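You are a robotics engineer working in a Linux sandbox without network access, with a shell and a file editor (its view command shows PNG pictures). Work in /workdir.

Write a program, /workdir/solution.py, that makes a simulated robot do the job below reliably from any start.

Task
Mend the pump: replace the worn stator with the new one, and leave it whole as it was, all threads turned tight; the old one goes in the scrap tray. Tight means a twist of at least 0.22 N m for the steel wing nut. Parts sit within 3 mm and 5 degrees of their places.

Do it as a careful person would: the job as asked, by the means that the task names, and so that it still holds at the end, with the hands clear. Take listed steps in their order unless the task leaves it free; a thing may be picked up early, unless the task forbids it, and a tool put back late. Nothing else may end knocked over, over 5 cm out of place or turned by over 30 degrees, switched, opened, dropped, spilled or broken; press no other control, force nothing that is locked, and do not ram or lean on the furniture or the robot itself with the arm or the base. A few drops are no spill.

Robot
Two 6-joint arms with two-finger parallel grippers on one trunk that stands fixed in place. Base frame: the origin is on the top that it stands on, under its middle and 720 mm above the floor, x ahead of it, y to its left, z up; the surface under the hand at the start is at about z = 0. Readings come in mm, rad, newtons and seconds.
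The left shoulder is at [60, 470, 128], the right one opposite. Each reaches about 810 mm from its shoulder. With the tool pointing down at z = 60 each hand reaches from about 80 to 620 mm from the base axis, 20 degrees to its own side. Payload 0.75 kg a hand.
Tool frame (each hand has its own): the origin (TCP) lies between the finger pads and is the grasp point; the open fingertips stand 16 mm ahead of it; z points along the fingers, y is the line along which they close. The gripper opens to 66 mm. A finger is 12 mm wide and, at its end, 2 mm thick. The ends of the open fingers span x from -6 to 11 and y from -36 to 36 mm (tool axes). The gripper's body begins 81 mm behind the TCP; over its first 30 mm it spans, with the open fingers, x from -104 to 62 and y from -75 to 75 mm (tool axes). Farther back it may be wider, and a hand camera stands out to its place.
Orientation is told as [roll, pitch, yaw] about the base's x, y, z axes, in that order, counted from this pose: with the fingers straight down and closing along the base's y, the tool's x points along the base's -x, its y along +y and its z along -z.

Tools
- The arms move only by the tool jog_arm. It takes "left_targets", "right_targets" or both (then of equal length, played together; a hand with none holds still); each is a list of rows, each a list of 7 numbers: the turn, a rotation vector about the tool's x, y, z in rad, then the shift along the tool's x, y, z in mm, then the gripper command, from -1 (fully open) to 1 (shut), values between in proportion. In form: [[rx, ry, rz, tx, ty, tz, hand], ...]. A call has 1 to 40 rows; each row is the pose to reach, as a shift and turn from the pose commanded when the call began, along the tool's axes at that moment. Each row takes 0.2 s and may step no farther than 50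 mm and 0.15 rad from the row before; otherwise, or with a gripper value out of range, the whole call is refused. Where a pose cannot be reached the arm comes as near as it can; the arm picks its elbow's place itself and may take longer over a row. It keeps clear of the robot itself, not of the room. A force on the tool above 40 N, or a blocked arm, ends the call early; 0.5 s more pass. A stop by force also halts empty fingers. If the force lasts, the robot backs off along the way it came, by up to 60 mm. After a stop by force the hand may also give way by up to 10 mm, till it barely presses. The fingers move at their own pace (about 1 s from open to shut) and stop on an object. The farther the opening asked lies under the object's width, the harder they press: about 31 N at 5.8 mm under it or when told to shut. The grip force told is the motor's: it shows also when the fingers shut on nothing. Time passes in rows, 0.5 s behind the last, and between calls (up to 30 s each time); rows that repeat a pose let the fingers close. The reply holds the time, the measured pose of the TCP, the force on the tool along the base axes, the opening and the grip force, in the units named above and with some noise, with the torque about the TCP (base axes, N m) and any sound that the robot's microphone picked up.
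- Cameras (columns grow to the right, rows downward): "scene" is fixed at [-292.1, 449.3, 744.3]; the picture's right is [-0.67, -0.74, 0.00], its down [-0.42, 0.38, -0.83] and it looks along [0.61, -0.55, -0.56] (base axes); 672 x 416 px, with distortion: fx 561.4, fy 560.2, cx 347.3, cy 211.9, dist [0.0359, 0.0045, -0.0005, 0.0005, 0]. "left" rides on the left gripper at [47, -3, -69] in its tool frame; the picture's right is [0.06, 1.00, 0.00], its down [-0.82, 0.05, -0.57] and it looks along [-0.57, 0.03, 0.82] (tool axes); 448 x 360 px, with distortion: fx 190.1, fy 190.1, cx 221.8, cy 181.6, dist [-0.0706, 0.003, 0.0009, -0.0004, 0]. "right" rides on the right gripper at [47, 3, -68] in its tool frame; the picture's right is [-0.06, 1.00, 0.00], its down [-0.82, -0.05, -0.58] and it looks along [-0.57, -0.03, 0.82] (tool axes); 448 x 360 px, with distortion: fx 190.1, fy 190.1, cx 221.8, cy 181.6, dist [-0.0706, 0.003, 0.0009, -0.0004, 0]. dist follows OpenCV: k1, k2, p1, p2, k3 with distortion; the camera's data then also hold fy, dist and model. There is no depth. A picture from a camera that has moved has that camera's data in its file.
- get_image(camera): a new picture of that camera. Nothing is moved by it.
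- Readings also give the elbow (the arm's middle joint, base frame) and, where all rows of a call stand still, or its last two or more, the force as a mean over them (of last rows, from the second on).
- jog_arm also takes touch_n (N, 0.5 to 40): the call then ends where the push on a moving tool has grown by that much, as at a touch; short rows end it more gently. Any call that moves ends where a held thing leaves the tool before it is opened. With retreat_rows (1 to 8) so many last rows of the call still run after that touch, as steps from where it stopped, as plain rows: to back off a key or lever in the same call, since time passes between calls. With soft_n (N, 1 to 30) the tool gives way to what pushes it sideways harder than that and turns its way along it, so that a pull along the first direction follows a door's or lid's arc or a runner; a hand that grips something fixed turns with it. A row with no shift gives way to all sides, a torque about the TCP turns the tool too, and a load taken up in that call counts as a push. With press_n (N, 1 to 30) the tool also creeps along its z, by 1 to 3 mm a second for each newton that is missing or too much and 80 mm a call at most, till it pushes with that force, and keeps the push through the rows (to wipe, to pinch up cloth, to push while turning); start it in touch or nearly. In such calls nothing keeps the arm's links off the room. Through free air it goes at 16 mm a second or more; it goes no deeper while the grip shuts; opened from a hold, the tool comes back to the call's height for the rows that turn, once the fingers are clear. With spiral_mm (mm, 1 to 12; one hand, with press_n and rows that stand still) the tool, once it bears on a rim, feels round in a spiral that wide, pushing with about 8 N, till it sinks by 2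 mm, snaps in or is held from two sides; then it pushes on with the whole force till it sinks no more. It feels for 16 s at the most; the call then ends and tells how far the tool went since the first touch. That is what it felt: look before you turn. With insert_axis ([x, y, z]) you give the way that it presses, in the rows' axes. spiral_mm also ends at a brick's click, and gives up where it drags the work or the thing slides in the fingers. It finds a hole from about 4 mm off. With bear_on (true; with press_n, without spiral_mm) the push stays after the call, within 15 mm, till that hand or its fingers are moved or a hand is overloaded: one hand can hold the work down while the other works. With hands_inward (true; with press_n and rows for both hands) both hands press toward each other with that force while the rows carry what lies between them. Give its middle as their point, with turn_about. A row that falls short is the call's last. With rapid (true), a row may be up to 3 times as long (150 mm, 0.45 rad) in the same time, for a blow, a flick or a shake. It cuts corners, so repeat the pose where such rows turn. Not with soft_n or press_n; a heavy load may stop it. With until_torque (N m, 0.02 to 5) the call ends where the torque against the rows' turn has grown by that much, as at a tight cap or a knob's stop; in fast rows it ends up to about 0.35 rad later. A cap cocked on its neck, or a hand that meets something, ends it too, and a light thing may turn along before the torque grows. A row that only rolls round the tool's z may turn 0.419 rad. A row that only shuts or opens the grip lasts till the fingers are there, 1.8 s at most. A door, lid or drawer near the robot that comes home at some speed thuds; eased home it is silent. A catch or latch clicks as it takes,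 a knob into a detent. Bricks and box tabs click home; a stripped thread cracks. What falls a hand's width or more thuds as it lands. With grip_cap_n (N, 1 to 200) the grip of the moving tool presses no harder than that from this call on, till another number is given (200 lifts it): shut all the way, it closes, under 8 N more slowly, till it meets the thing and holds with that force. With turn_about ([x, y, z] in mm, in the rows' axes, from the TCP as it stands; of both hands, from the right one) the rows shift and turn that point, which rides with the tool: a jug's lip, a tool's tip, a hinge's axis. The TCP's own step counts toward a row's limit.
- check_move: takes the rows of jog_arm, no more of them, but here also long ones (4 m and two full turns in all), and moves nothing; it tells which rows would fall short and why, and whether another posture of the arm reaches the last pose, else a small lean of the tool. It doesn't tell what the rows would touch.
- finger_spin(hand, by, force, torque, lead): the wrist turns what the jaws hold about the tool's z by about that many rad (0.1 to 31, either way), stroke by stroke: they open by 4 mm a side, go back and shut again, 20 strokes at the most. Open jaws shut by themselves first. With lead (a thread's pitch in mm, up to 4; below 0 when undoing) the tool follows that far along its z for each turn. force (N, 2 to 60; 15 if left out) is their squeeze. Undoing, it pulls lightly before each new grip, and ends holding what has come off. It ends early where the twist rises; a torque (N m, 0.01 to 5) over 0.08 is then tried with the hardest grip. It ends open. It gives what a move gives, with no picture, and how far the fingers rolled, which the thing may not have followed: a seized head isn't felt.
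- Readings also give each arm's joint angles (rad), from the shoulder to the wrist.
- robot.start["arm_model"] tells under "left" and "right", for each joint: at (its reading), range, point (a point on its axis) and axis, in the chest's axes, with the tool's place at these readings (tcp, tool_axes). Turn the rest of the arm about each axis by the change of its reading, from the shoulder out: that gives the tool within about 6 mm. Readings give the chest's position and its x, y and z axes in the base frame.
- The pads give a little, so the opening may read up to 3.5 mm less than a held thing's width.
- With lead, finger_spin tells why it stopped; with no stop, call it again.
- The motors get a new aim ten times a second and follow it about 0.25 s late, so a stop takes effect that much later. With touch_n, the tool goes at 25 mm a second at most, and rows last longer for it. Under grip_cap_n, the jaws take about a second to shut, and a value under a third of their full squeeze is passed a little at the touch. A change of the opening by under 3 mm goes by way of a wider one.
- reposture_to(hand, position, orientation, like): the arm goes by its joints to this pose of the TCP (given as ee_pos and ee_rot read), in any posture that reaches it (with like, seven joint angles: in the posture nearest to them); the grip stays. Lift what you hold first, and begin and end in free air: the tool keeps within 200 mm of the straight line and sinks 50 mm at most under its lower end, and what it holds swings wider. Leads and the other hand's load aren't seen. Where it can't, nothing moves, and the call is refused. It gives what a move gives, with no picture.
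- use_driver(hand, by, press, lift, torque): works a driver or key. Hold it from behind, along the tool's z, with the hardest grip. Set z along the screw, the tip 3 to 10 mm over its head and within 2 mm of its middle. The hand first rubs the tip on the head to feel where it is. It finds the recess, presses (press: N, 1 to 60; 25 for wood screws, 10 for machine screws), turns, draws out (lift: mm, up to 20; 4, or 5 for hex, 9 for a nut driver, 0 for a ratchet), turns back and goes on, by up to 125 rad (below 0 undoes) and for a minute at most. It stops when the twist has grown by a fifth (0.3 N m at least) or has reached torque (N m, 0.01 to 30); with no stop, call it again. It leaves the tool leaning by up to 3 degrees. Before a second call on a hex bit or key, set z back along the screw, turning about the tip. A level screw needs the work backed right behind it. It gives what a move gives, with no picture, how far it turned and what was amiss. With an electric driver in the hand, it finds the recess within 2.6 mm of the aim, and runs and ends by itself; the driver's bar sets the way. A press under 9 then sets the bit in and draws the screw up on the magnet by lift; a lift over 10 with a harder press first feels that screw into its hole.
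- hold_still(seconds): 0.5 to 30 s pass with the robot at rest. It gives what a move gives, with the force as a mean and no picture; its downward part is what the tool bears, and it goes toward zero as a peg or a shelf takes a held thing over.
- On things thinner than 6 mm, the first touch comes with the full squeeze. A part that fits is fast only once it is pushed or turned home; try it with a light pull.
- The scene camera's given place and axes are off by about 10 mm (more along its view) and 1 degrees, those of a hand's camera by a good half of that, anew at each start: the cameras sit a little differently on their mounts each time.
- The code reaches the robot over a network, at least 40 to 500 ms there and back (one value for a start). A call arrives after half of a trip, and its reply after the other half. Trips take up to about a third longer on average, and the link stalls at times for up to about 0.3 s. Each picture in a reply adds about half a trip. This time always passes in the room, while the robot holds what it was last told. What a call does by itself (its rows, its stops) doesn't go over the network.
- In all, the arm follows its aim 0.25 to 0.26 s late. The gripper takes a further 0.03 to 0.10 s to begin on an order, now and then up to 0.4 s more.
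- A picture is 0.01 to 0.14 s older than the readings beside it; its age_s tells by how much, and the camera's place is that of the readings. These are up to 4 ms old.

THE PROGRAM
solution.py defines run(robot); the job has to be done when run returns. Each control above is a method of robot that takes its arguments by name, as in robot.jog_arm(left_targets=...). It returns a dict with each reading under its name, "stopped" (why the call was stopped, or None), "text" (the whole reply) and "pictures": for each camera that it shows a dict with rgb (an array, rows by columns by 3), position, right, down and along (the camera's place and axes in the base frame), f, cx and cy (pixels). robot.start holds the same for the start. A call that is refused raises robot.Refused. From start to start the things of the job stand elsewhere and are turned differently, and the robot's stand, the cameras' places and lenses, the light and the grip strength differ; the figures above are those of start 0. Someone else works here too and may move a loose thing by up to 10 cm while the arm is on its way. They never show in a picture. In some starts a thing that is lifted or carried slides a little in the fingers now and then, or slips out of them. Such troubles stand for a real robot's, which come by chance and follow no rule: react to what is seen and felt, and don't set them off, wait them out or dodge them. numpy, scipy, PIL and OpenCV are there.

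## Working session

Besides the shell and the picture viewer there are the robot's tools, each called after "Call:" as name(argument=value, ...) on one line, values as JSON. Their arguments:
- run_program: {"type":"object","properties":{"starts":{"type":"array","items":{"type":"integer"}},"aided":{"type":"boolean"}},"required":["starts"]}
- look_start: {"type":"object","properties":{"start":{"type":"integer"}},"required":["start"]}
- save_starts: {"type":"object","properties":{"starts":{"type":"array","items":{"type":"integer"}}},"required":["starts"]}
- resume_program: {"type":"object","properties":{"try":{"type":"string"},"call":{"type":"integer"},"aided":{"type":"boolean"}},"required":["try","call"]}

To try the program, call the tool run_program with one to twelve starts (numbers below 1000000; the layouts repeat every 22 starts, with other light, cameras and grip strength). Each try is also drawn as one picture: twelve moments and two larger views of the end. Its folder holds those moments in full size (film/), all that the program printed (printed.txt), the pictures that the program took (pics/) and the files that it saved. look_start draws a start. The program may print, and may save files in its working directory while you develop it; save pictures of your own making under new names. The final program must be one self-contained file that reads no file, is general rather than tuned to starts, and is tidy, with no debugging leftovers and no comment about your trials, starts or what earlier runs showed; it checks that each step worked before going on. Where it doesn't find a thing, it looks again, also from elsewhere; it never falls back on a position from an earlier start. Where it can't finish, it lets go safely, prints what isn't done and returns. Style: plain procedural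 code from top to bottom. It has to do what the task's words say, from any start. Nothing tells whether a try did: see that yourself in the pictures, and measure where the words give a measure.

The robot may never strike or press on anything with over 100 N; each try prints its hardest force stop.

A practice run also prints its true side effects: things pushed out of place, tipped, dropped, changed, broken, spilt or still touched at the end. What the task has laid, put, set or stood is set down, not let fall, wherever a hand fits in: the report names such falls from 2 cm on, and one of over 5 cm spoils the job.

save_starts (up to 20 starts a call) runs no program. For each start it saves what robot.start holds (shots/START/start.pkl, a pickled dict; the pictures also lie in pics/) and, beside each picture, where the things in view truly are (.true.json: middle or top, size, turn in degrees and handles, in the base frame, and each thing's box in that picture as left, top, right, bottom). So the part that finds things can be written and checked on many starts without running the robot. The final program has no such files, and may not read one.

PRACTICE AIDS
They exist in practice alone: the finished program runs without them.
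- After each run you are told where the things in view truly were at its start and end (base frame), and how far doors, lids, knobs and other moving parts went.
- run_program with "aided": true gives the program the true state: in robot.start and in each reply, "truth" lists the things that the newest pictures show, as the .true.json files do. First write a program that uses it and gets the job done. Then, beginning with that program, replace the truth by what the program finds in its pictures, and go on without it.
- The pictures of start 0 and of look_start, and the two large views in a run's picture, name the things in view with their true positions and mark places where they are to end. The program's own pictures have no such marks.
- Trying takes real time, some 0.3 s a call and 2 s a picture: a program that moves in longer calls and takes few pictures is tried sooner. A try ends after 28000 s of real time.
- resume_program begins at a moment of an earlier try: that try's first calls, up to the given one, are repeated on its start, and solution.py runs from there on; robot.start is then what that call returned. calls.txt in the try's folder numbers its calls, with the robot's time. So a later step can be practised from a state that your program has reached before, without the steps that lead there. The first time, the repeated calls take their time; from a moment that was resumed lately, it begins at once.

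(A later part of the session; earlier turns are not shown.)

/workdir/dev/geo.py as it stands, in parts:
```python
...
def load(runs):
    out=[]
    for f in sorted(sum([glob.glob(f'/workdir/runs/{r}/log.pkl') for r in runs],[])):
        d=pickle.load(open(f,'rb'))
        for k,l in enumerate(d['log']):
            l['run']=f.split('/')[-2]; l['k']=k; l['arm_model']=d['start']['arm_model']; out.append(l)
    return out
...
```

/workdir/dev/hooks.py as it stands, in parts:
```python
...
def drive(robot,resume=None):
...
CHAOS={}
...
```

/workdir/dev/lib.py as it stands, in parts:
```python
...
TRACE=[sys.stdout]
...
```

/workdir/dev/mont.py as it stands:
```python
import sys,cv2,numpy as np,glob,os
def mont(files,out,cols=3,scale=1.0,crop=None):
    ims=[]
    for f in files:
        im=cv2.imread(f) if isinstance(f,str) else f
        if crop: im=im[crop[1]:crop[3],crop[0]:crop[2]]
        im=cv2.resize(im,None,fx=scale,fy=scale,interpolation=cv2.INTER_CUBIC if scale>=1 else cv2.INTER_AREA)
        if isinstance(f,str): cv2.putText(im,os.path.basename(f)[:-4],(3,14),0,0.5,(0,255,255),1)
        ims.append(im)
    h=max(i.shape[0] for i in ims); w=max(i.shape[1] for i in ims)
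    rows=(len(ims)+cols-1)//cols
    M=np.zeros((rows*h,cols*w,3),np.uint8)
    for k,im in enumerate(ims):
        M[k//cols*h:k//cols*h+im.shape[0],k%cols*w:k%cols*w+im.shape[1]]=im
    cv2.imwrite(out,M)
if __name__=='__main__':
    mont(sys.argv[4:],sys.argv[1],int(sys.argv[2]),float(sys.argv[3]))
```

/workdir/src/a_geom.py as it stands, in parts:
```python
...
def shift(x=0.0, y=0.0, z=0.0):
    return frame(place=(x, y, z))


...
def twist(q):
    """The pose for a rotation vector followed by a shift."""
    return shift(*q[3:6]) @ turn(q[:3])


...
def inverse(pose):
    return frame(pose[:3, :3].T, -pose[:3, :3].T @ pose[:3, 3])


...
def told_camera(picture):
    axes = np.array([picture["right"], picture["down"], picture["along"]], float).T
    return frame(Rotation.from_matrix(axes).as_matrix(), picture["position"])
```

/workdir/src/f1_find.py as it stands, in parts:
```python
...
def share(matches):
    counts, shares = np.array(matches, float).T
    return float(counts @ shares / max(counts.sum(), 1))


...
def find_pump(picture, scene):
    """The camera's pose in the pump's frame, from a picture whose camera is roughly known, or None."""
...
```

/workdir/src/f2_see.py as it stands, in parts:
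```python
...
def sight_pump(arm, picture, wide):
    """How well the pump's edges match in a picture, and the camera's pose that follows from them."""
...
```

```bash
cd /workdir; cat src/i_nuts.py src/j_job.py; cat dev/x2.py dev/hooks.py dev/build.py dev/lib.py
```

```text
# ---------------------------------------------------------------- the wing nuts
# The fingers hold a nut by its hub, with the wings between them, and turn it by half turns.

HUB_HEIGHT, _, HUB_WIDTH = TOP_GRIP["nut"]
LEAD = 1.25 / (2 * np.pi)   # how far a nut travels for each radian
THREAD_END = 147.5          # the height of a nut's underside where it leaves the thread
STROKE_OPENING = 46.0       # wide enough to pass the wings, narrow enough to pass the spigot
STROKE_END = 2.7
LAG = 0.42                  # how far a nut turns in the fingers until its wings bear on them
TIGHT = 0.45                # the twist to be read: the 0.22 N m asked, the wrist's friction and a margin


def fingertip_height(arm):
    return tool_pose(arm)[2, 3] - FINGERTIP[2]


def twist_of(arm):
    return float(reading(arm, "wrist_torque")[2])


def regrip(arm, start, height):
    """The marks that open, roll back to start and shut on the hub of a nut at that height."""
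    sink = 0.6 * np.clip(fingertip_height(arm) - HUB_HEIGHT - max(height, SEAT["nut"]), -3, 3)
    return [(wrist(arm), 0, STROKE_OPENING)] + [(start, sink, STROKE_OPENING)] * 3 + [(start, sink, 0)], sink


def on_rod(arm, nut, height, lag):
    """The pose of a nut at that height on its rod, with its wings between the fingers."""
    return shift(*seat_of(arm["job"], nut)[:2, 3], height) @ spin(heading_of(tool_pose(arm)) + np.pi / 2 + lag)


def held_fast(arm):
    """Pulls lightly at the gripped nut; tells whether the thread holds it."""
    start, aim = fingertip_height(arm), arm["aim"]
    for pull in range(4, 41, 3):
        play(arm, [shift(z=pull) @ aim] * 2)
        trace('      tug', pull, fingertip_height(arm) - start, push(arm), opening_of(arm))  #dev
        if push(arm) < -8:
            play(arm, [shift(z=pull - 8) @ aim] * 2)
            return True
        if fingertip_height(arm) > start + 4.5:
            break
    return False


def centre_on_rod(arm, nut):
    """Aims the hand straight down the nut's rod, so that it does not spring aside when it opens."""
    pose = tool_pose(arm)
    move(arm, pointing([*seat_of(arm["job"], nut)[:2, 3], pose[2, 3] + 3], heading_of(pose)))


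def grip_nut(arm, nut):
    if not any(reach_for(arm, nut) for _ in range(4)):
        raise Unfinished(f"the {nut['name']} could not be gripped")
    centre_on_rod(arm, nut)


def leave_nut(arm, nut):
    """Takes the hand off a nut on its rod; tells whether it is seen down on the flange."""
    set_jaws(arm, min(clear_of(opening_of(arm)), STROKE_OPENING), rows=1)
    back_off(arm, nut)
    picture = look(arm)
    seen = in_place(arm, picture, nut) or on_pump(arm, picture, nut)
    trace('    left', nut['pose'][:3, 3], np.degrees(yaw_of(nut['pose'])), gap(read_pose(arm), arm['aim']) * [57, 57, 57, 1, 1, 1], truth_of(arm, nut))  #dev
    return seen and abs(nut["pose"][2, 3] - SEAT["nut"]) < 2.0


def unscrew(arm, nut):
    """Undoes a nut and lifts it off its rod."""
    for _ in range(3):
        grip_nut(arm, nut)
        height, end = nut["pose"][2, 3], max(wrist(arm) - 2.0, -2.9)
        roll(arm, [(end, 0, 0)])
        while holds(arm, HUB_WIDTH) and height < THREAD_END + 3.5:
            trace('    stroke', height, fingertip_height(arm), opening_of(arm), reading(arm, 'contact_force'), twist_of(arm), truth_of(arm, nut))  #dev
            if height > THREAD_END - 1.5 and not held_fast(arm):
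                nut["pose"] = on_rod(arm, nut, THREAD_END, -LAG)
                take(arm, nut)
                arm["hold"][:3, 3] = [0, 0, FINGERTIP[2] + HUB_HEIGHT]
                return lift_to(arm, ROD_TOP + 20)
            marks, sink = regrip(arm, end + np.pi, min(height, THREAD_END))
            roll(arm, marks + [(end, sink - np.pi * LEAD, 0)])
            height += np.pi * LEAD
        nut["pose"] = on_rod(arm, nut, min(height, THREAD_END), -LAG)
        leave_nut(arm, nut)
    raise Unfinished(f"the {nut['name']} could not be undone")


def screw_down(arm, nut, height, pace):
    """Turns the gripped nut down to that height; tells whether the twist rose on the way."""
    for _ in range(25):
        if nut["pose"][2, 3] < height + 0.02:
            break
        if wrist(arm) > STROKE_END - 0.3:
            roll(arm, regrip(arm, wrist(arm) - np.pi, nut["pose"][2, 3])[0])
        if not holds(arm, HUB_WIDTH):
            leave_nut(arm, nut)
            grip_nut(arm, nut)
            continue
        start = wrist(arm)
        angle = min(STROKE_END - start, (nut["pose"][2, 3] - height) / LEAD, 39 * pace)
        stopped = roll(arm, [(start + angle, angle * LEAD, 0)], pace, until_torque=0.22)
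        nut["pose"] = on_rod(arm, nut, nut["pose"][2, 3] - (wrist(arm) - start) * LEAD, LAG)
        trace('    tstroke', nut['pose'][2, 3], wrist(arm), fingertip_height(arm), opening_of(arm), reading(arm, 'contact_force'), twist_of(arm), stopped, gap(read_pose(arm), arm['aim']) * [57, 57, 57, 1, 1, 1], truth_of(arm, nut))  #dev
        if stopped:
            return True
    return False


def screw_on(arm):
    """Sets the held nut on its rod and runs it down to the flange; tells whether it got there."""
    nut = arm["held"]
    rod = seat_of(arm["job"], nut)[:3, 3]
    for _ in range(3):
        place = shift(*rod) @ spin(yaw_of(pointing(rod, bearing(arm, rod) + 0.9) @ arm["hold"]))
        if abs(arm["hold"][0, 3] - 0.8) > 3.2 or not enter(arm, place, THREAD_END):
            return False
        travelled = (STROKE_END - wrist(arm)) * LEAD
        roll(arm, [(STROKE_END, travelled, 0)], pace=0.3)
        if held_fast(arm):
            nut["pose"] = on_rod(arm, nut, THREAD_END - travelled, 0.0)
            nut["where"], arm["held"] = "pump", None
            centre_on_rod(arm, nut)
            screw_down(arm, nut, SEAT["nut"] + 0.4, 0.41)
            return leave_nut(arm, nut)
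        lift_to(arm, ROD_TOP + HOVER)
    return False


def tighten(arm, nut):
    """Turns a nut until it is tight. Returns by how many radians the hand had to turn."""
    grip_nut(arm, nut)
    start = nut["pose"][2, 3]
    for _ in range(8):
        if not screw_down(arm, nut, SEAT["nut"] - 5.0, 0.08):
            break
        for _ in range(6):
            trace('    tight', wrist(arm), twist_of(arm), opening_of(arm), reading(arm, 'contact_force'), gap(read_pose(arm), arm['aim']) * [57, 57, 57, 1, 1, 1], truth_of(arm, nut))  #dev
            if twist_of(arm) > TIGHT:
                turned = (start - nut["pose"][2, 3]) / LEAD
                trace('    turned', turned)  #dev
                leave_nut(arm, nut)
                return turned
            roll(arm, [(wrist(arm) + 0.035, 0, 0)])
    raise Unfinished(f"the {nut['name']} does not get tight")
# ---------------------------------------------------------------- the job

def new_part(name, kind, colour=None, where=None, rod=0.0):
    return {"name": name, "kind": kind, "colour": colour, "where": where, "rod": rod,
            "pose": None, "missed": False, "not_at": [], "barred": []}


def locate_pump(job):
    """Finds the pump with all cameras, moving the hands to other views if none shows it."""
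    scene = [(SHAPES["pump"], np.eye(4))] + [
        (SHAPES[p["kind"]], shift(0, p["rod"], SEAT[p["kind"]])) for p in lying(job, "pump")]
    for offset in ([0, 0], [-60, -90], [80, -90], [0, 120]):
        for arm in job["arms"]:
            move(arm, shift(offset[0], offset[1] * arm["side"], 20) @ resting_pose(arm))
        pictures = [hand_picture(arm) for arm in job["arms"]] + [photograph(job, "scene")]
        cameras = [find_pump(picture, scene) for picture in pictures]
        found = [k for k, camera in enumerate(cameras) if camera is not None]
        if found:
            break
    else:
        raise Unfinished("the pump is not to be found")
    yaws = [yaw_of(pictures[k]["camera"] @ inverse(cameras[k])) for k in found]
    yaw = np.average(yaws, weights=np.array([1, 1, 20])[found])
    places = [pictures[k]["camera"][:3, 3] - carry(spin(yaw), cameras[k][:3, 3]) for k in found]
    job["pump"] = shift(*np.average(places, axis=0, weights=np.array([3, 3, 1])[found])[:2]) @ spin(yaw)
    trace('pump', found, job['pump'][:3, 3], np.degrees(yaw))  #dev
    for part in lying(job, "pump"):
        part["pose"] = seat_of(job, part)
    for arm, camera in zip(job["arms"], cameras):
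        if camera is not None:
            learn(arm, job["pump"] @ camera @ inverse(arm["mount"]))
        move(arm, resting_pose(arm))


def calibrate(arm):
    """Finds the hand camera's true place, against another background if the first is poor."""
    found = [calibrate_mount(arm)]
    if found[0][0] < 0.8:
        move(arm, shift(z=20) @ resting_pose(arm) @ spin(-0.7 * arm["side"]))
        found.append(calibrate_mount(arm))
    match, arm["mount"] = best_of(found)
    trace('mount', arm['name'], *[m for m, _ in found], arm['mount'][:3, 3])  #dev
    if match < 0.6:
        raise Unfinished(f"the {arm['name']} camera does not see its fingers")


def survey(job):
    """Views the pump from all sides, to learn the arms' errors, the loose things and the free bench."""
    loose = [job["parts"]["new"], job["parts"]["tray"]]
    spots = carry(job["pump"], grid(np.arange(-240, 301, 12), np.arange(-360, 361, 12), [0]))
    free = np.zeros(len(spots), bool)
    pump = job["pump"][:3, 3]
    for arm in job["arms"][::-1]:
        for aside, back in ((0.0, 190), (0.9, 150), (-0.9, 150), (0.0, 110)):
            heading = bearing(arm, pump) + aside
            place = pump - back * np.array([np.cos(heading), np.sin(heading), 0])
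            travel(arm, raised(arm, pointing(place + [0, 0, 150], heading), 265))
            picture = look(arm)
            in_view, plain = sampled(picture, bare(picture), spots)
            free[in_view] |= plain
            for part in loose:
                if part["pose"] is None:
                    anywhere(arm, picture, part, job["pump"])
        if len(arm["fixes"]) < 3:
            raise Unfinished(f"the {arm['name']} hand does not see the pump")
    for part in loose:
        if part["pose"] is None:
            hunt(job, part)
    unknown = room([shift(*spot) for spot in spots], np.zeros((1, 3)), blocks(job)) > 35
    job["clutter"] = KDTree(spots[unknown & ~free, :2])


def transfer(arm, part, put):
    """Takes up a part and puts it somewhere; it is gripped anew, or found again, until that works."""
    job = arm["job"]
    for _ in range(7):
        try:
            for hand in job["arms"]:
                if hand["held"]:
                    recover(hand)
            if put is scrap and in_tray(job, part):
                return
            if part["kind"] == "nut" and part["where"] == "pump":
                unscrew(arm, part)
            else:
                pick(arm, part)
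            if put(arm):
                return
        except Lost:
            continue
    raise Unfinished(f"the {part['name']} could not be put in its place")


def nut_arm(job, nut):
    return nearest_arm(job, seat_of(job, nut))


def tighten_in_turn(job, nuts):
    """Tightens the nuts by turns, until one is found to have stayed tight."""
    for count, nut in enumerate(nuts * 4):
        if tighten(nut_arm(job, nut), nut) < LAG + 0.35 and count > 1:
            return
    raise Unfinished("the wing nuts do not stay tight")


def mend(job):
    parts, to_do = job["parts"], job["to_do"]
    nuts = [parts["left nut"], parts["right nut"]]
    for arm in job["arms"]:
        calibrate(arm)
    locate_pump(job)
    survey(job)
    tray_arm = nearest_arm(job, parts["tray"]["pose"])

    for nut in nuts:
        transfer(nut_arm(job, nut), nut, park)
    transfer(tray_arm, parts["flange"], park)
    transfer(tray_arm, parts["ring"], park)
    to_do.pop(0)
    transfer(tray_arm, parts["worn"], scrap)
    to_do.pop(0)
    transfer(nearest_arm(job, parts["new"]["pose"]), parts["new"], fit_on)
    to_do.pop(0)
    transfer(tray_arm, parts["ring"], fit_on)
    transfer(tray_arm, parts["flange"], fit_on)
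    to_do.pop(0)
    for nut in nuts[::-1]:
        transfer(nut_arm(job, nut), nut, screw_on)
    tighten_in_turn(job, nuts)
    to_do.pop(0)


def withdraw(job):
    """Sets down what a hand still holds and takes the hands away from the work."""
    arm = job["working"]
    if arm is None:
        return
    try:
        if arm["held"]:
            park(arm)
    except (Unfinished, Lost):
        if arm["held"] and opening_of(arm) > EMPTY:
            lower(arm, shift(z=-(tool_pose(arm) @ arm["hold"])[2, 3]) @ tool_pose(arm), beyond=12.0)
    arm["held"] = None
    set_jaws(arm, clear_of(opening_of(arm)), rows=1)
    rise(arm, 40)
    steer(arm, resting_pose(arm))


def new_job(robot):
    job = {"robot": robot, "reply": robot.start, "working": None, "clutter": KDTree(np.zeros((0, 2)))}
    job["arms"] = [new_arm(job, "left"), new_arm(job, "right")]
    job["parts"] = {"worn": new_part("worn stator", "stator", None, "pump"),
                    "ring": new_part("seal ring", "ring", "red", "pump"),
                    "flange": new_part("outlet flange", "flange", None, "pump"),
                    "left nut": new_part("left wing nut", "nut", None, "pump", ROD_Y),
                    "right nut": new_part("right wing nut", "nut", None, "pump", -ROD_Y),
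                    "new": new_part("new stator", "stator", "yellow"),
                    "tray": new_part("scrap tray", "tray", "blue")}
    job["to_do"] = ["taking the pump apart", "putting the worn stator in the tray", "fitting the new stator",
                    "putting back the ring and the flange", "tightening the wing nuts"]
    return job


def run(robot):
    job = new_job(robot)
    for step in (mend, withdraw):
        try:
            step(job)
        except (Unfinished, robot.Refused) as trouble:
            print(f"Stopped: {trouble}.")
            import traceback; traceback.print_exc(file=sys.stdout)  #dev
    print("Not done: " + "; ".join(job["to_do"]) + "." if job["to_do"] else "The pump is mended.")
import os
os.environ['OMP_NUM_THREADS']='1'; os.environ['OPENBLAS_NUM_THREADS']='1'
exec(open('/workdir/dev/lib.py').read())
exec(open('/workdir/dev/hooks.py').read())
PL=[]; STEP=[0]; FIRST=[0]
def keep_picture(arm,picture):
    PL.append(dict(t=arm['job']['reply']['time_s'],hand=arm['name'],camera=picture['camera'],mount=arm['mount'],opening=opening_of(arm),hold=arm['hold'] if arm['held'] else None,held=arm['held'] and arm['held']['name'],
       pump=arm['job']['pump'],parts={k:dict(p) for k,p in arm['job']['parts'].items()},pic={k:v for k,v in picture.items() if k in('rgb','f','fy','cx','cy','dist','camera','blind')}))
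def truth_of(arm,part):
    tr=[t for t in arm['job']['reply'].get('truth') or [] if part['name'].split()[-1] in t['name'] and 'centre' in t and (part['kind']!='stator' or t['name']==part['name'])]
    if not tr: return ''
    t=min(tr,key=lambda t:length(np.array(t['centre'])-tool_pose(arm)[:3,3]))
    return f"T{[int(v) for v in t['centre'][:2]]} foot {t['foot_top_z'][0]:.0f} yaw {t['yaw']:.0f} tilt {t['tilt']}"
def save(job,name):
    r=job.pop('robot'); rp=job['reply']; job['reply']={k:v for k,v in rp.items() if k!='pictures'}
    pickle.dump(job,open(name,'wb')); job['robot']=r; job['reply']=rp
def stepped(f):
    def g(a,*rest):
        job=a.get('job',a); STEP[0]+=1
        if STEP[0]<FIRST[0]: return
        save(job,f'state_{STEP[0]}.pkl'); trace('STEP',STEP[0],f.__name__,rest[0]['name'] if rest and isinstance(rest[0],dict) else '','time',job['reply']['time_s'])
        return f(a,*rest)
    return g
transfer=stepped(transfer); tighten_in_turn=stepped(tighten_in_turn)
def upgrade(job):
    c=job.get('clutter',np.zeros((0,3)))
    if not isinstance(c,KDTree): job['clutter']=KDTree(np.array(c)[:,:2])
    job['to_do']=list('abcde')
    for a in job['arms']:
        if a['held'] and 'width' not in a: a['width']=TOP_GRIP[a['held']['kind']][2]
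_run=run
def drive(robot,resume=None):
    global new_job,calibrate,locate_pump,survey
    TRACE[0]=open('trace.txt','w')
    if resume:
        job=pickle.load(open(resume[0],'rb')); job['robot']=robot; FIRST[0]=resume[1]
        if 'left_ee_pos' in robot.start: job['reply']=robot.start
        upgrade(job)
        for p in job['parts'].values():
            p.setdefault('barred',[])
        new_job=lambda r:job; calibrate=locate_pump=survey=lambda j:None
    try: _run(robot)
    except Exception as e:
        import traceback; traceback.print_exc(file=sys.stdout)
    pickle.dump(PL,open('pl.pkl','wb'))
_call=call
def call(job,tool,**a):
    r=_call(job,tool,**a)
    for l in r.get('text','').splitlines():
        if 'sound' in l.lower() or 'hear' in l.lower(): trace('!! SOUND',l[:200])
    if r.get('stopped') and 'torque grew' not in r['stopped']: trace('!! STOPPED',r['stopped'][:300])
    return r

def all_truth(job):  # ALLTRUTH
    return '; '.join(f"{t['name']} {[int(v) for v in t['centre']]} yaw {t['yaw']:.0f} tilt {t['tilt']}" for t in job['reply'].get('truth') or [] if 'centre' in t and 'mould' not in t['name'] and 'leaflet' not in t['name'])
_recover=recover
def recover(arm):
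    trace('!! LOST',arm['held']['name'],'time',arm['job']['reply']['time_s'],'tool',tool_pose(arm)[:3,3],all_truth(arm['job']))
    save(arm['job'],f"lost_{int(arm['job']['reply']['time_s'])}.pkl")
    return _recover(arm)
_find_again=find_again
def find_again(arm,picture,part):
    trace('!! MISSING',part['name'],part['pose'][:3,3],all_truth(arm['job']))
    return _find_again(arm,picture,part)
# chaos: CHAOS maps a step to ('lean', height, lean) or ('route', share); the fingers open there
CHAOS={}
_steer=steer
def steer(arm,goal):
    part=arm['held']
    if part and STEP[0] in CHAOS:
        how,*v=CHAOS.pop(STEP[0]); job=arm['job']
        if how=='lean':
            place=parking_place(arm,arm); G=shift(z=v[0])@carrying(arm,place)
            ways=[G@turn(np.array(w)*v[1]) for w in ([0,1,0],[0,-1,0],[1,0,0],[-1,0,0])]
            _steer(arm,ways[int(np.argmax(ease(arm,ways,66.,0)))])
        else:
            stops=best_route(arm,goal); sp=np.cumsum([0]+spans_of(stops)); at=v[0]*sp[-1]; k=int(np.searchsorted(sp,at))-1
            end=halfway(arm,stops[k],stops[k+1],(at-sp[k])/(sp[k+1]-sp[k]))
            move(arm,*[shift(z=5+droop(arm,b))@b for b in stops[1:k+1]+[end]])
        trace('!! CHAOS',part['name'],(tool_pose(arm)@arm['hold'])[:3,3])
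        set_jaws(arm,clear_of(arm['width']),rows=6); set_jaws(arm,0,rows=3); trace('   empty opening',opening_of(arm))
        check_hold(arm)
    return _steer(arm,goal)
_set_down=set_down
def set_down(arm,place):
    part=arm['held']; r=_set_down(arm,place); trace('   after set_down',r,part['name'],part['pose'][:3,3],np.degrees(np.arccos(min(part['pose'][2,2],1))),truth_of(arm,part)); return r
_hunt=hunt
def hunt(job,part):
    _hunt(job,part)
    if part['kind']!='tray': trace('!! FOUND',part['name'],part['where'],middle_of(part['kind'],part['pose']),'tilt',np.degrees(np.arccos(min(part['pose'][2,2],1))),all_truth(job))
# builds the single-file program: python3 dev/build.py out.py
import glob,sys,re
head='''"""Mends the pump: takes it apart, scraps the worn stator, fits the new one and closes it again.

The bolted-down pump is the landmark. Its edges in the hand cameras' pictures tell where each hand
truly is, and the edges of the parts tell where those lie, on the bench, on the pump or in the
fingers. Every grip and every fit is checked, and is tried again if it has not worked.
"""

'''
parts=[]
for f in sorted(glob.glob('/workdir/src/*.py')):
    parts.append(''.join(l for l in open(f) if '#dev' not in l).strip('\n')+'\n')
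s=head+'\n\n'.join(parts)
assert not re.search(r'trace|keep_picture|truth_of|pickle|open\(',s),re.search(r'.*(trace|keep_picture|truth_of|pickle|open\().*',s).group(0)
compile(s,'solution','exec')
open(sys.argv[1],'w').write(s)
print(len(s.splitlines()),'lines; longest',max(map(len,s.splitlines())),'; over 110:',sum(len(l)>110 for l in s.splitlines()))
import glob,os,pickle,sys,json
TRACE=[sys.stdout]
def trace(*a):
    import numpy as np
    def g(v):
        if isinstance(v,(float,np.floating)): return f'{v:.2f}'
        if isinstance(v,(np.ndarray,tuple)): return '['+' '.join(f'{x:.1f}' for x in np.ravel(v))+']'
        return str(v)
    print(*[g(v) for v in a],flush=True,file=TRACE[0])
def keep_picture(arm,picture): pass
for _f in sorted(glob.glob('/workdir/src/*.py')):
    exec(compile(open(_f).read(),_f,'exec'))
np.set_printoptions(suppress=True,precision=2,linewidth=200)
sys.path.insert(0,'/workdir/dev')
from mont import mont
def draw(picture,scene,scale=3,crop=None,cols=((0,0,255),(255,0,0),(0,160,0),(255,0,255),(0,200,200),(255,255,0),(0,128,255))):
    im=cv2.resize(picture['rgb'][:,:,::-1].copy(),None,fx=scale,fy=scale,interpolation=cv2.INTER_CUBIC)
    seen=in_sight(picture,scene); allp=[]
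    for k,((b,T),e) in enumerate(zip(scene,seen)):
        if not len(e): continue
        px=project(picture,carry(T,e[:,:3])); allp.append(px)
        for u,v in (px+0.5)*scale-0.5: cv2.circle(im,(int(round(u*16)),int(round(v*16))),16,cols[k%len(cols)],-1,cv2.LINE_AA,4)
    if crop and allp:
        a=np.vstack(allp); c=(a.min(0)+a.max(0))/2*scale
        w,h=crop; x0=int(np.clip(c[0]-w/2,0,im.shape[1]-w)); y0=int(np.clip(c[1]-h/2,0,im.shape[0]-h))
        im=im[y0:y0+h,x0:x0+w]
    return im
def loadpic(path):
    d=json.load(open(path[:-4]+'.json')); d['rgb']=cv2.imread(path)[:,:,::-1].copy(); return d
```

```bash
cd /workdir; ls shots shots/0 shots/0/pics; cat > dev/t_pump.py <<'E'
import os
os.environ['OMP_NUM_THREADS']='1'; os.environ['OPENBLAS_NUM_THREADS']='1'
exec(open('/workdir/dev/lib.py').read())
import time
scene=[(SHAPES['pump'],np.eye(4))]+[(SHAPES[k],shift(0,r,SEAT[k])) for k,r in (('stator',0),('ring',0),('flange',0),('nut',62),('nut',-62))]
_fit=fit; LOG=[]
def fit(*a,**k):
    r=_fit(*a,**k); LOG.append((r[1][0][0],share(r[1]))); return r
for s in sorted(map(int,os.listdir('shots'))):
    st=pickle.load(open(f'shots/{s}/start.pkl','rb'))
    out=[]
    for c in ('scene','left','right'):
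        p=dict(st['pictures'][c]); p['camera']=told_camera(p); LOG.clear()
        cam=find_pump(p,scene)
        b=max(LOG,key=lambda e:e[1]) if LOG else (0,0)
        out.append(f"{c} {'--' if cam is None else np.round((p['camera']@inverse(cam))[:3,3])} n={b[0]:.0f} sh={b[1]:.2f}")
    print(s,*out,sep=' | ',flush=True)
E
(mkdir -p /tmp/mk; cd /tmp/mk; timeout 560 python3 /workdir/dev/mock.py 0 > mock0.txt 2>&1 &) ; timeout 550 python3 dev/t_pump.py
```

```text
shots:
0
1
10
11
12
13
14
15
16
17
18
19
2
20
21
22
23
24
25
3
4
5
6
7
8
9

shots/0:
pics
start.pkl

shots/0/pics:
000_left.json
000_left.png
000_left.true.json
000_right.json
000_right.png
000_right.true.json
000_scene.json
000_scene.png
000_scene.true.json
0 | scene [277. -14.  11.] n=195 sh=0.85 | left [286.  18. -10.] n=147 sh=0.86 | right [260.  20.  10.] n=153 sh=0.87
1 | scene [280. -17.  15.] n=93 sh=0.87 | left -- n=0 sh=0.00 | right [293. -60.  -2.] n=167 sh=0.84
2 | scene -- n=76 sh=0.87 | left -- n=0 sh=0.00 | right [276. -44.  -0.] n=162 sh=0.87
3 | scene [284.   5.   0.] n=164 sh=0.86 | left [282.   9.  -2.] n=153 sh=0.82 | right [284.  -3. -12.] n=172 sh=0.85
4 | scene -- n=73 sh=0.82 | left -- n=0 sh=0.00 | right [251. -45.  15.] n=170 sh=0.80
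5 | scene -- n=76 sh=0.83 | left [303.   1.  -4.] n=146 sh=0.88 | right [280.  -7.   2.] n=151 sh=0.84
6 | scene -- n=79 sh=0.87 | left -- n=0 sh=0.00 | right [292. -69.  -9.] n=161 sh=0.85
7 | scene [282. -16.  17.] n=110 sh=0.89 | left [281.   6.   3.] n=151 sh=0.85 | right [278.   7.   5.] n=154 sh=0.84
8 | scene [274. -47.  -3.] n=121 sh=0.85 | left -- n=34 sh=0.96 | right [271. -52.  -2.] n=169 sh=0.83
9 | scene [265.  16.   1.] n=111 sh=0.89 | left -- n=148 sh=0.47 | right [283.  -1.  -2.] n=142 sh=0.86
10 | scene [260.  17. -15.] n=99 sh=0.84 | left [264.   7.   3.] n=159 sh=0.88 | right [299.   1.  -4.] n=139 sh=0.82
11 | scene -- n=67 sh=0.80 | left -- n=57 sh=0.72 | right [306. -35.  -3.] n=134 sh=0.83
12 | scene [279. -26. -24.] n=110 sh=0.84 | left -- n=0 sh=0.00 | right [283. -50.  -8.] n=166 sh=0.83
13 | scene [268. -45. -14.] n=108 sh=0.85 | left -- n=0 sh=0.00 | right -- n=166 sh=0.53
14 | scene [286. -38.  12.] n=94 sh=0.85 | left -- n=52 sh=0.68 | right -- n=0 sh=0.00
15 | scene [288. -11.  -1.] n=230 sh=0.87 | left [293.  20. -10.] n=138 sh=0.87 | right [269.   8.  -8.] n=148 sh=0.84
16 | scene [297. -34. -10.] n=151 sh=0.90 | left -- n=0 sh=0.00 | right [287. -69.  -7.] n=167 sh=0.86
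17 | scene [294. -31.   1.] n=95 sh=0.84 | left [298. -67.   4.] n=155 sh=0.86 | right [265. -52.  10.] n=171 sh=0.83
18 | scene [256.  11.  16.] n=112 sh=0.88 | left [291. -13.  -6.] n=153 sh=0.86 | right [283. -12.   0.] n=150 sh=0.84
19 | scene [274. -58.  -7.] n=92 sh=0.87 | left -- n=0 sh=0.00 | right [285. -37.   2.] n=143 sh=0.84
20 | scene [263. -31.  -1.] n=109 sh=0.90 | left -- n=36 sh=0.95 | right [264. -47.  -2.] n=164 sh=0.81
21 | scene [279. -66.  22.] n=146 sh=0.88 | left -- n=0 sh=0.00 | right [257. -39.   1.] n=162 sh=0.84
22 | scene [283.  18.  -2.] n=180 sh=0.87 | left [290.  12.  -3.] n=145 sh=0.89 | right [271.  11.   4.] n=156 sh=0.89
23 | scene [291. -40.  17.] n=85 sh=0.86 | left -- n=0 sh=0.00 | right [293. -58.  -6.] n=167 sh=0.84
24 | scene [272. -42. -11.] n=106 sh=0.89 | left -- n=0 sh=0.00 | right [268. -42.   4.] n=170 sh=0.83
25 | scene [307.  11.   1.] n=105 sh=0.82 | left [268.  -2.   5.] n=153 sh=0.86 | right [276.   2.  -3.] n=151 sh=0.82
```

```bash
cd /workdir; grep -n -A14 "def find_pump" builds/src_v3/f1_find.py; cat /tmp/mk/mock0.txt | tail -20; grep -h "^mount" runs/02[678]*/trace.txt | awk '{print $2,$3,$4}' | sort -k2 -n | head -12; grep -h "^pump" runs/02[678]*/trace.txt
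```

```text
91:def find_pump(picture, scene):
92-    """The camera's pose in the pump's frame, from a picture whose camera is roughly known, or None."""
93-    best = (0.62, None)
94-    for spot in patches(picture, "green", 35.0, 200.0)[:6]:
95-        for pose in likely_poses(picture, scene[:1], np.pi, shift(*spot), 70.0, blur=1.6):
96-            start = inverse(picture["camera"]) @ shift(*pose[:3, 3]) @ spin(wrap(yaw_of(pose), np.pi))
97-            q, matches = fit([picture], lambda q: [[(body, start @ twist(q) @ place) for body, place in scene]],
98-                             [0.06] * 3 + [15.0] * 3, reaches=(5, 5, 4, 4, 3, 2, 1.5, 1, 1))
99-            if matches[0][0] > 80 and share(matches) > best[0]:
100-                best = (share(matches), inverse(start @ twist(q)))
101-        if best[1] is not None:
102-            break
103-    return best[1]
104-
105-
  GRIP True left wing nut left [157.0 108.0 0.0] head -120.00 wrist [0.9 0.8] room 22.80 slack 210.26 lowest 3.35
    travel left [156.7 107.5 53.8] [156.7 107.5 225.0] [277.6 61.9 225.0] [277.6 61.9 200.5] head -10.46 room 28.28 slack 60.29
STEP 11 tighten_in_turn  time 664.20
    grasp left wing nut left [-90.0 0.0 0.0] room 3.90 wrist [1.5 -0.2]
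    travel left [277.0 62.0 202.4] [277.0 62.0 225.0] [277.4 61.5 225.0] [277.4 61.5 209.5] head -51.27 room 20.81 slack 55.45
    shut 14.30 14.30 
  GRIP True left wing nut left [277.0 62.0 140.4] head -51.27 wrist [1.5 -0.2] room 3.75 slack 78.44 lowest 143.75
    grasp right wing nut right [-90.0 0.0 0.0] room 3.95 wrist [1.5 -0.2]
    travel left [277.0 62.0 205.2] [277.0 62.0 225.0] [230.3 300.1 298.0] [230.3 300.1 298.0] head -68.75 room 24.72 slack 155.75
    travel right [229.9 -299.9 303.0] [277.2 -61.4 209.5] head 72.75 room 28.78 slack 55.41
    shut 14.30 14.30 
  GRIP True right wing nut right [277.0 -62.0 140.4] head 72.75 wrist [1.5 -0.2] room 3.80 slack 78.40 lowest 143.75
    grasp left wing nut left [-90.0 0.0 0.0] room 3.90 wrist [1.5 -0.2]
    travel right [277.0 -62.0 205.2] [277.0 -62.0 225.0] [229.9 -299.9 298.0] [229.9 -299.9 298.0] head 68.75 room 24.72 slack 155.75
    travel left [230.3 300.1 303.0] [230.3 300.1 303.0] [277.4 61.5 225.0] [277.4 61.5 209.5] head -51.27 room 28.78 slack 55.45
    shut 14.30 14.30 
  GRIP True left wing nut left [277.0 62.0 140.4] head -51.27 wrist [1.5 -0.2] room 3.75 slack 78.44 lowest 143.75
    travel left [277.0 62.0 245.2] [277.0 62.0 245.2] [230.3 300.1 298.0] [230.3 300.1 298.0] head -68.75 room 57.36 slack 155.75
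   cpu 40.51
total 743.2000000000015 424
right 0.84 [48.5
left 0.90 [46.3
left 0.90 [53.5
left 0.92 [39.7
left 0.92 [41.1
right 0.92 [52.8
right 0.93 [45.6
left 0.94 [51.3
left 0.94 [51.7
right 0.94 [52.1
left 0.95 [44.4
left 0.95 [45.4
pump [0, 1, 2] [273.2 2.3 0.0] 0.27
pump [0, 1, 2] [278.9 4.4 0.0] 1.39
pump [0, 1, 2] [271.8 2.8 0.0] -0.40
pump [0, 1, 2] [275.3 -48.5 0.0] -0.06
pump [0, 1, 2] [276.1 3.2 0.0] -0.04
pump [0, 1, 2] [278.5 -48.6 0.0] 0.72
pump [0, 1, 2] [281.0 4.9 0.0] 0.49
pump [0, 1, 2] [281.5 7.9 0.0] 0.58
pump [0, 1, 2] [274.7 -42.0 0.0] 0.96
pump [0, 1, 2] [274.5 -49.1 0.0] -0.26
pump [0, 1, 2] [280.2 -52.1 0.0] 0.54
pump [0, 1, 2] [274.7 -49.0 0.0] 0.50
pump [0, 1, 2] [279.6 -48.3 0.0] 0.73
pump [0, 1, 2] [276.2 -38.2 0.0] 0.95
pump [0, 1, 2] [272.1 2.0 0.0] 0.24
pump [0, 1, 2] [276.5 -45.8 0.0] 0.14
pump [0, 1, 2] [277.6 -52.5 0.0] -0.12
pump [0, 1, 2] [276.4 -2.6 0.0] -0.33
pump [0, 1] [274.7 -46.7 0.0] 0.21
pump [0, 1, 2] [278.7 -51.1 0.0] 0.73
pump [0, 2] [277.3 -39.6 0.0] 0.11
pump [0, 1, 2] [276.4 0.8 0.0] -0.34
pump [0, 1, 2] [276.8 -43.7 0.0] 1.05
pump [0, 1, 2] [273.6 -47.4 0.0] 0.55
```

```bash
cd /workdir; sed -i 's/best = (0.62, None)/best = (0.7, None)/; s/if matches\[0\]\[0\] > 80 and/if matches[0][0] > 58 and/' src/f1_find.py; grep -n "0.7, None\|> 58" src/f1_find.py; timeout 550 python3 dev/t_pump.py | awk -F'|' '{print $1 $2}' | paste - - 
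```

```text
97:    best = (0.7, None)
103:            if matches[0][0] > 58 and share(matches) > best[0]:
0  scene [277. -14.  11.] n=195 sh=0.85 	1  scene [280. -17.  15.] n=93 sh=0.87 
2  scene [268. -56.   7.] n=76 sh=0.87 	3  scene [284.   5.   0.] n=164 sh=0.86 
4  scene [297. -88.  20.] n=73 sh=0.82 	5  scene [300. -17.   9.] n=76 sh=0.83 
6  scene [267. -40.   8.] n=79 sh=0.87 	7  scene [282. -16.  17.] n=110 sh=0.89 
8  scene [274. -47.  -3.] n=121 sh=0.85 	9  scene [265.  16.   1.] n=111 sh=0.89 
10  scene [260.  17. -15.] n=99 sh=0.84 	11  scene [271. -32.   4.] n=67 sh=0.80 
12  scene [279. -26. -24.] n=110 sh=0.84 	13  scene [268. -45. -14.] n=108 sh=0.85 
14  scene [286. -38.  12.] n=94 sh=0.85 	15  scene [288. -11.  -1.] n=230 sh=0.87 
16  scene [297. -34. -10.] n=151 sh=0.90 	17  scene [294. -31.   1.] n=95 sh=0.84 
18  scene [256.  11.  16.] n=112 sh=0.88 	19  scene [274. -58.  -7.] n=92 sh=0.87 
20  scene [263. -31.  -1.] n=109 sh=0.90 	21  scene [279. -66.  22.] n=146 sh=0.88 
22  scene [283.  18.  -2.] n=180 sh=0.87 	23  scene [291. -40.  17.] n=85 sh=0.86 
24  scene [272. -42. -11.] n=106 sh=0.89 	25  scene [307.  11.   1.] n=105 sh=0.82 
```

```bash
cd /workdir; cat > dev/t_sight.py <<'E'
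# re-runs sight_pump / sight_held / in_place on stored pictures with the present code
import os
os.environ['OMP_NUM_THREADS']='1'; os.environ['OPENBLAS_NUM_THREADS']='1'
exec(open('/workdir/dev/lib.py').read())
TRACE[0]=open('/dev/null','w')
for d in sys.argv[1:]:
    PL=pickle.load(open(d+'/pl.pkl','rb')); A=[];H=[];B=[]
    for e in PL[::2]:
        p=dict(e['pic']); parts={k:dict(v) for k,v in e['parts'].items()}
        job={'pump':e['pump'],'parts':parts}
        held=[q for q in parts.values() if q['name']==e['held']]
        arm={'job':job,'mount':e['mount'],'hold':e['hold'],'held':held[0] if held else None}
        f=sight_pump(arm,p,False)
        if f: A.append(f[0])
        if held:
            body,before=SHAPES[held[0]['kind']],inverse(arm['mount'])@arm['hold']
            q,m=fit([p],lambda q:[[(body,before@twist(q))]],(0.03,0.03,0.3,3.,3.,3.)); H.append((held[0]['kind'],round(m[0][1],2)))
    print(d,'pump',np.percentile(A,[0,5,25,50,100]),'held',{k:(min(v for kk,v in H if kk==k),np.median([v for kk,v in H if kk==k])) for k in set(k for k,_ in H)},flush=True)
E
timeout 500 python3 dev/t_sight.py runs/026* runs/027_start11[5-7]* | sed 's/np.float64//g'
```

```text
runs/026_start107 pump [0.78 0.8  0.84 0.86 0.93] held {'stator': ((0.94), (0.95)), 'ring': ((0.94), (0.945)), 'nut': ((0.75), (0.84)), 'flange': ((0.83), (0.845))}
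runs/026_start108 pump [0.76 0.78 0.81 0.83 0.91] held {'stator': ((0.73), (0.92)), 'ring': ((0.82), (0.865)), 'nut': ((0.76), (0.81)), 'flange': ((0.84), (0.845))}
runs/026_start109 pump [0.72 0.75 0.82 0.85 0.93] held {'stator': ((0.91), (0.92)), 'ring': ((0.86), (0.895)), 'nut': ((0.77), (0.825)), 'flange': ((0.82), (0.835))}
runs/026_start110 pump [0.73 0.77 0.81 0.83 0.94] held {'stator': ((0.88), (0.9)), 'ring': ((0.8), (0.87)), 'nut': ((0.77), (0.815)), 'flange': ((0.82), (0.84))}
runs/026_start111 pump [0.77 0.8  0.84 0.84 0.94] held {'stator': ((0.89), (0.92)), 'ring': ((0.89), (0.895)), 'nut': ((0.73), (0.78)), 'flange': ((0.86), (0.87))}
runs/026_start112 pump [0.73 0.76 0.81 0.84 0.91] held {'stator': ((0.91), (0.91)), 'ring': ((0.86), (0.895)), 'nut': ((0.78), (0.79)), 'flange': ((0.84), (0.84))}
runs/026_start113 pump [0.74 0.78 0.82 0.85 0.94] held {'stator': ((0.51), (0.95)), 'ring': ((0.89), (0.9299999999999999)), 'nut': ((0.54), (0.76)), 'flange': ((0.86), (0.865))}
runs/026_start114 pump [0.78 0.79 0.83 0.85 0.92] held {'stator': ((0.94), (0.95)), 'ring': ((0.91), (0.935)), 'nut': ((0.75), (0.84)), 'flange': ((0.86), (0.87))}
runs/027_start115 pump [0.7  0.74 0.81 0.86 0.91] held {'stator': ((0.89), (0.91)), 'ring': ((0.89), (0.95)), 'nut': ((0.7), (0.7949999999999999)), 'flange': ((0.85), (0.9))}
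runs/027_start116 pump [0.8  0.81 0.84 0.86 0.94] held {'stator': ((0.88), (0.94)), 'ring': ((0.9), (0.96)), 'nut': ((0.79), (0.81)), 'flange': ((0.82), (0.865))}
runs/027_start117 pump [0.76 0.79 0.83 0.85 0.92] held {'stator': ((0.89), (0.9)), 'ring': ((0.89), (0.93)), 'nut': ((0.31), (0.82)), 'flange': ((0.86), (0.87))}
```

```bash
cd /workdir; cp -r src builds/src_v4; cat > solution.py <<'E'
exec(open('/workdir/dev/x2.py').read())
PLAN={126:{5:('lean',50,.6),9:('lean',80,.5)},130:{10:('lean',200,0),5:('lean',150,.1)},
133:{9:('route',.5),1:('route',.5)},134:{5:('route',.5),7:('route',.5)},
135:{5:('route',.25)},136:{6:('route',.3),3:('route',.75)},137:{5:('route',.75),2:('route',.7)},138:{8:('route',.3),10:('route',.3)},
139:{4:('route',.6),6:('route',.15)}}
def run(robot):
    import re
    m=re.search(r'start(\d+)',os.getcwd())
    CHAOS.update(PLAN.get(int(m[1]),{}))
    drive(robot)
E
```

```text
(no output)
```

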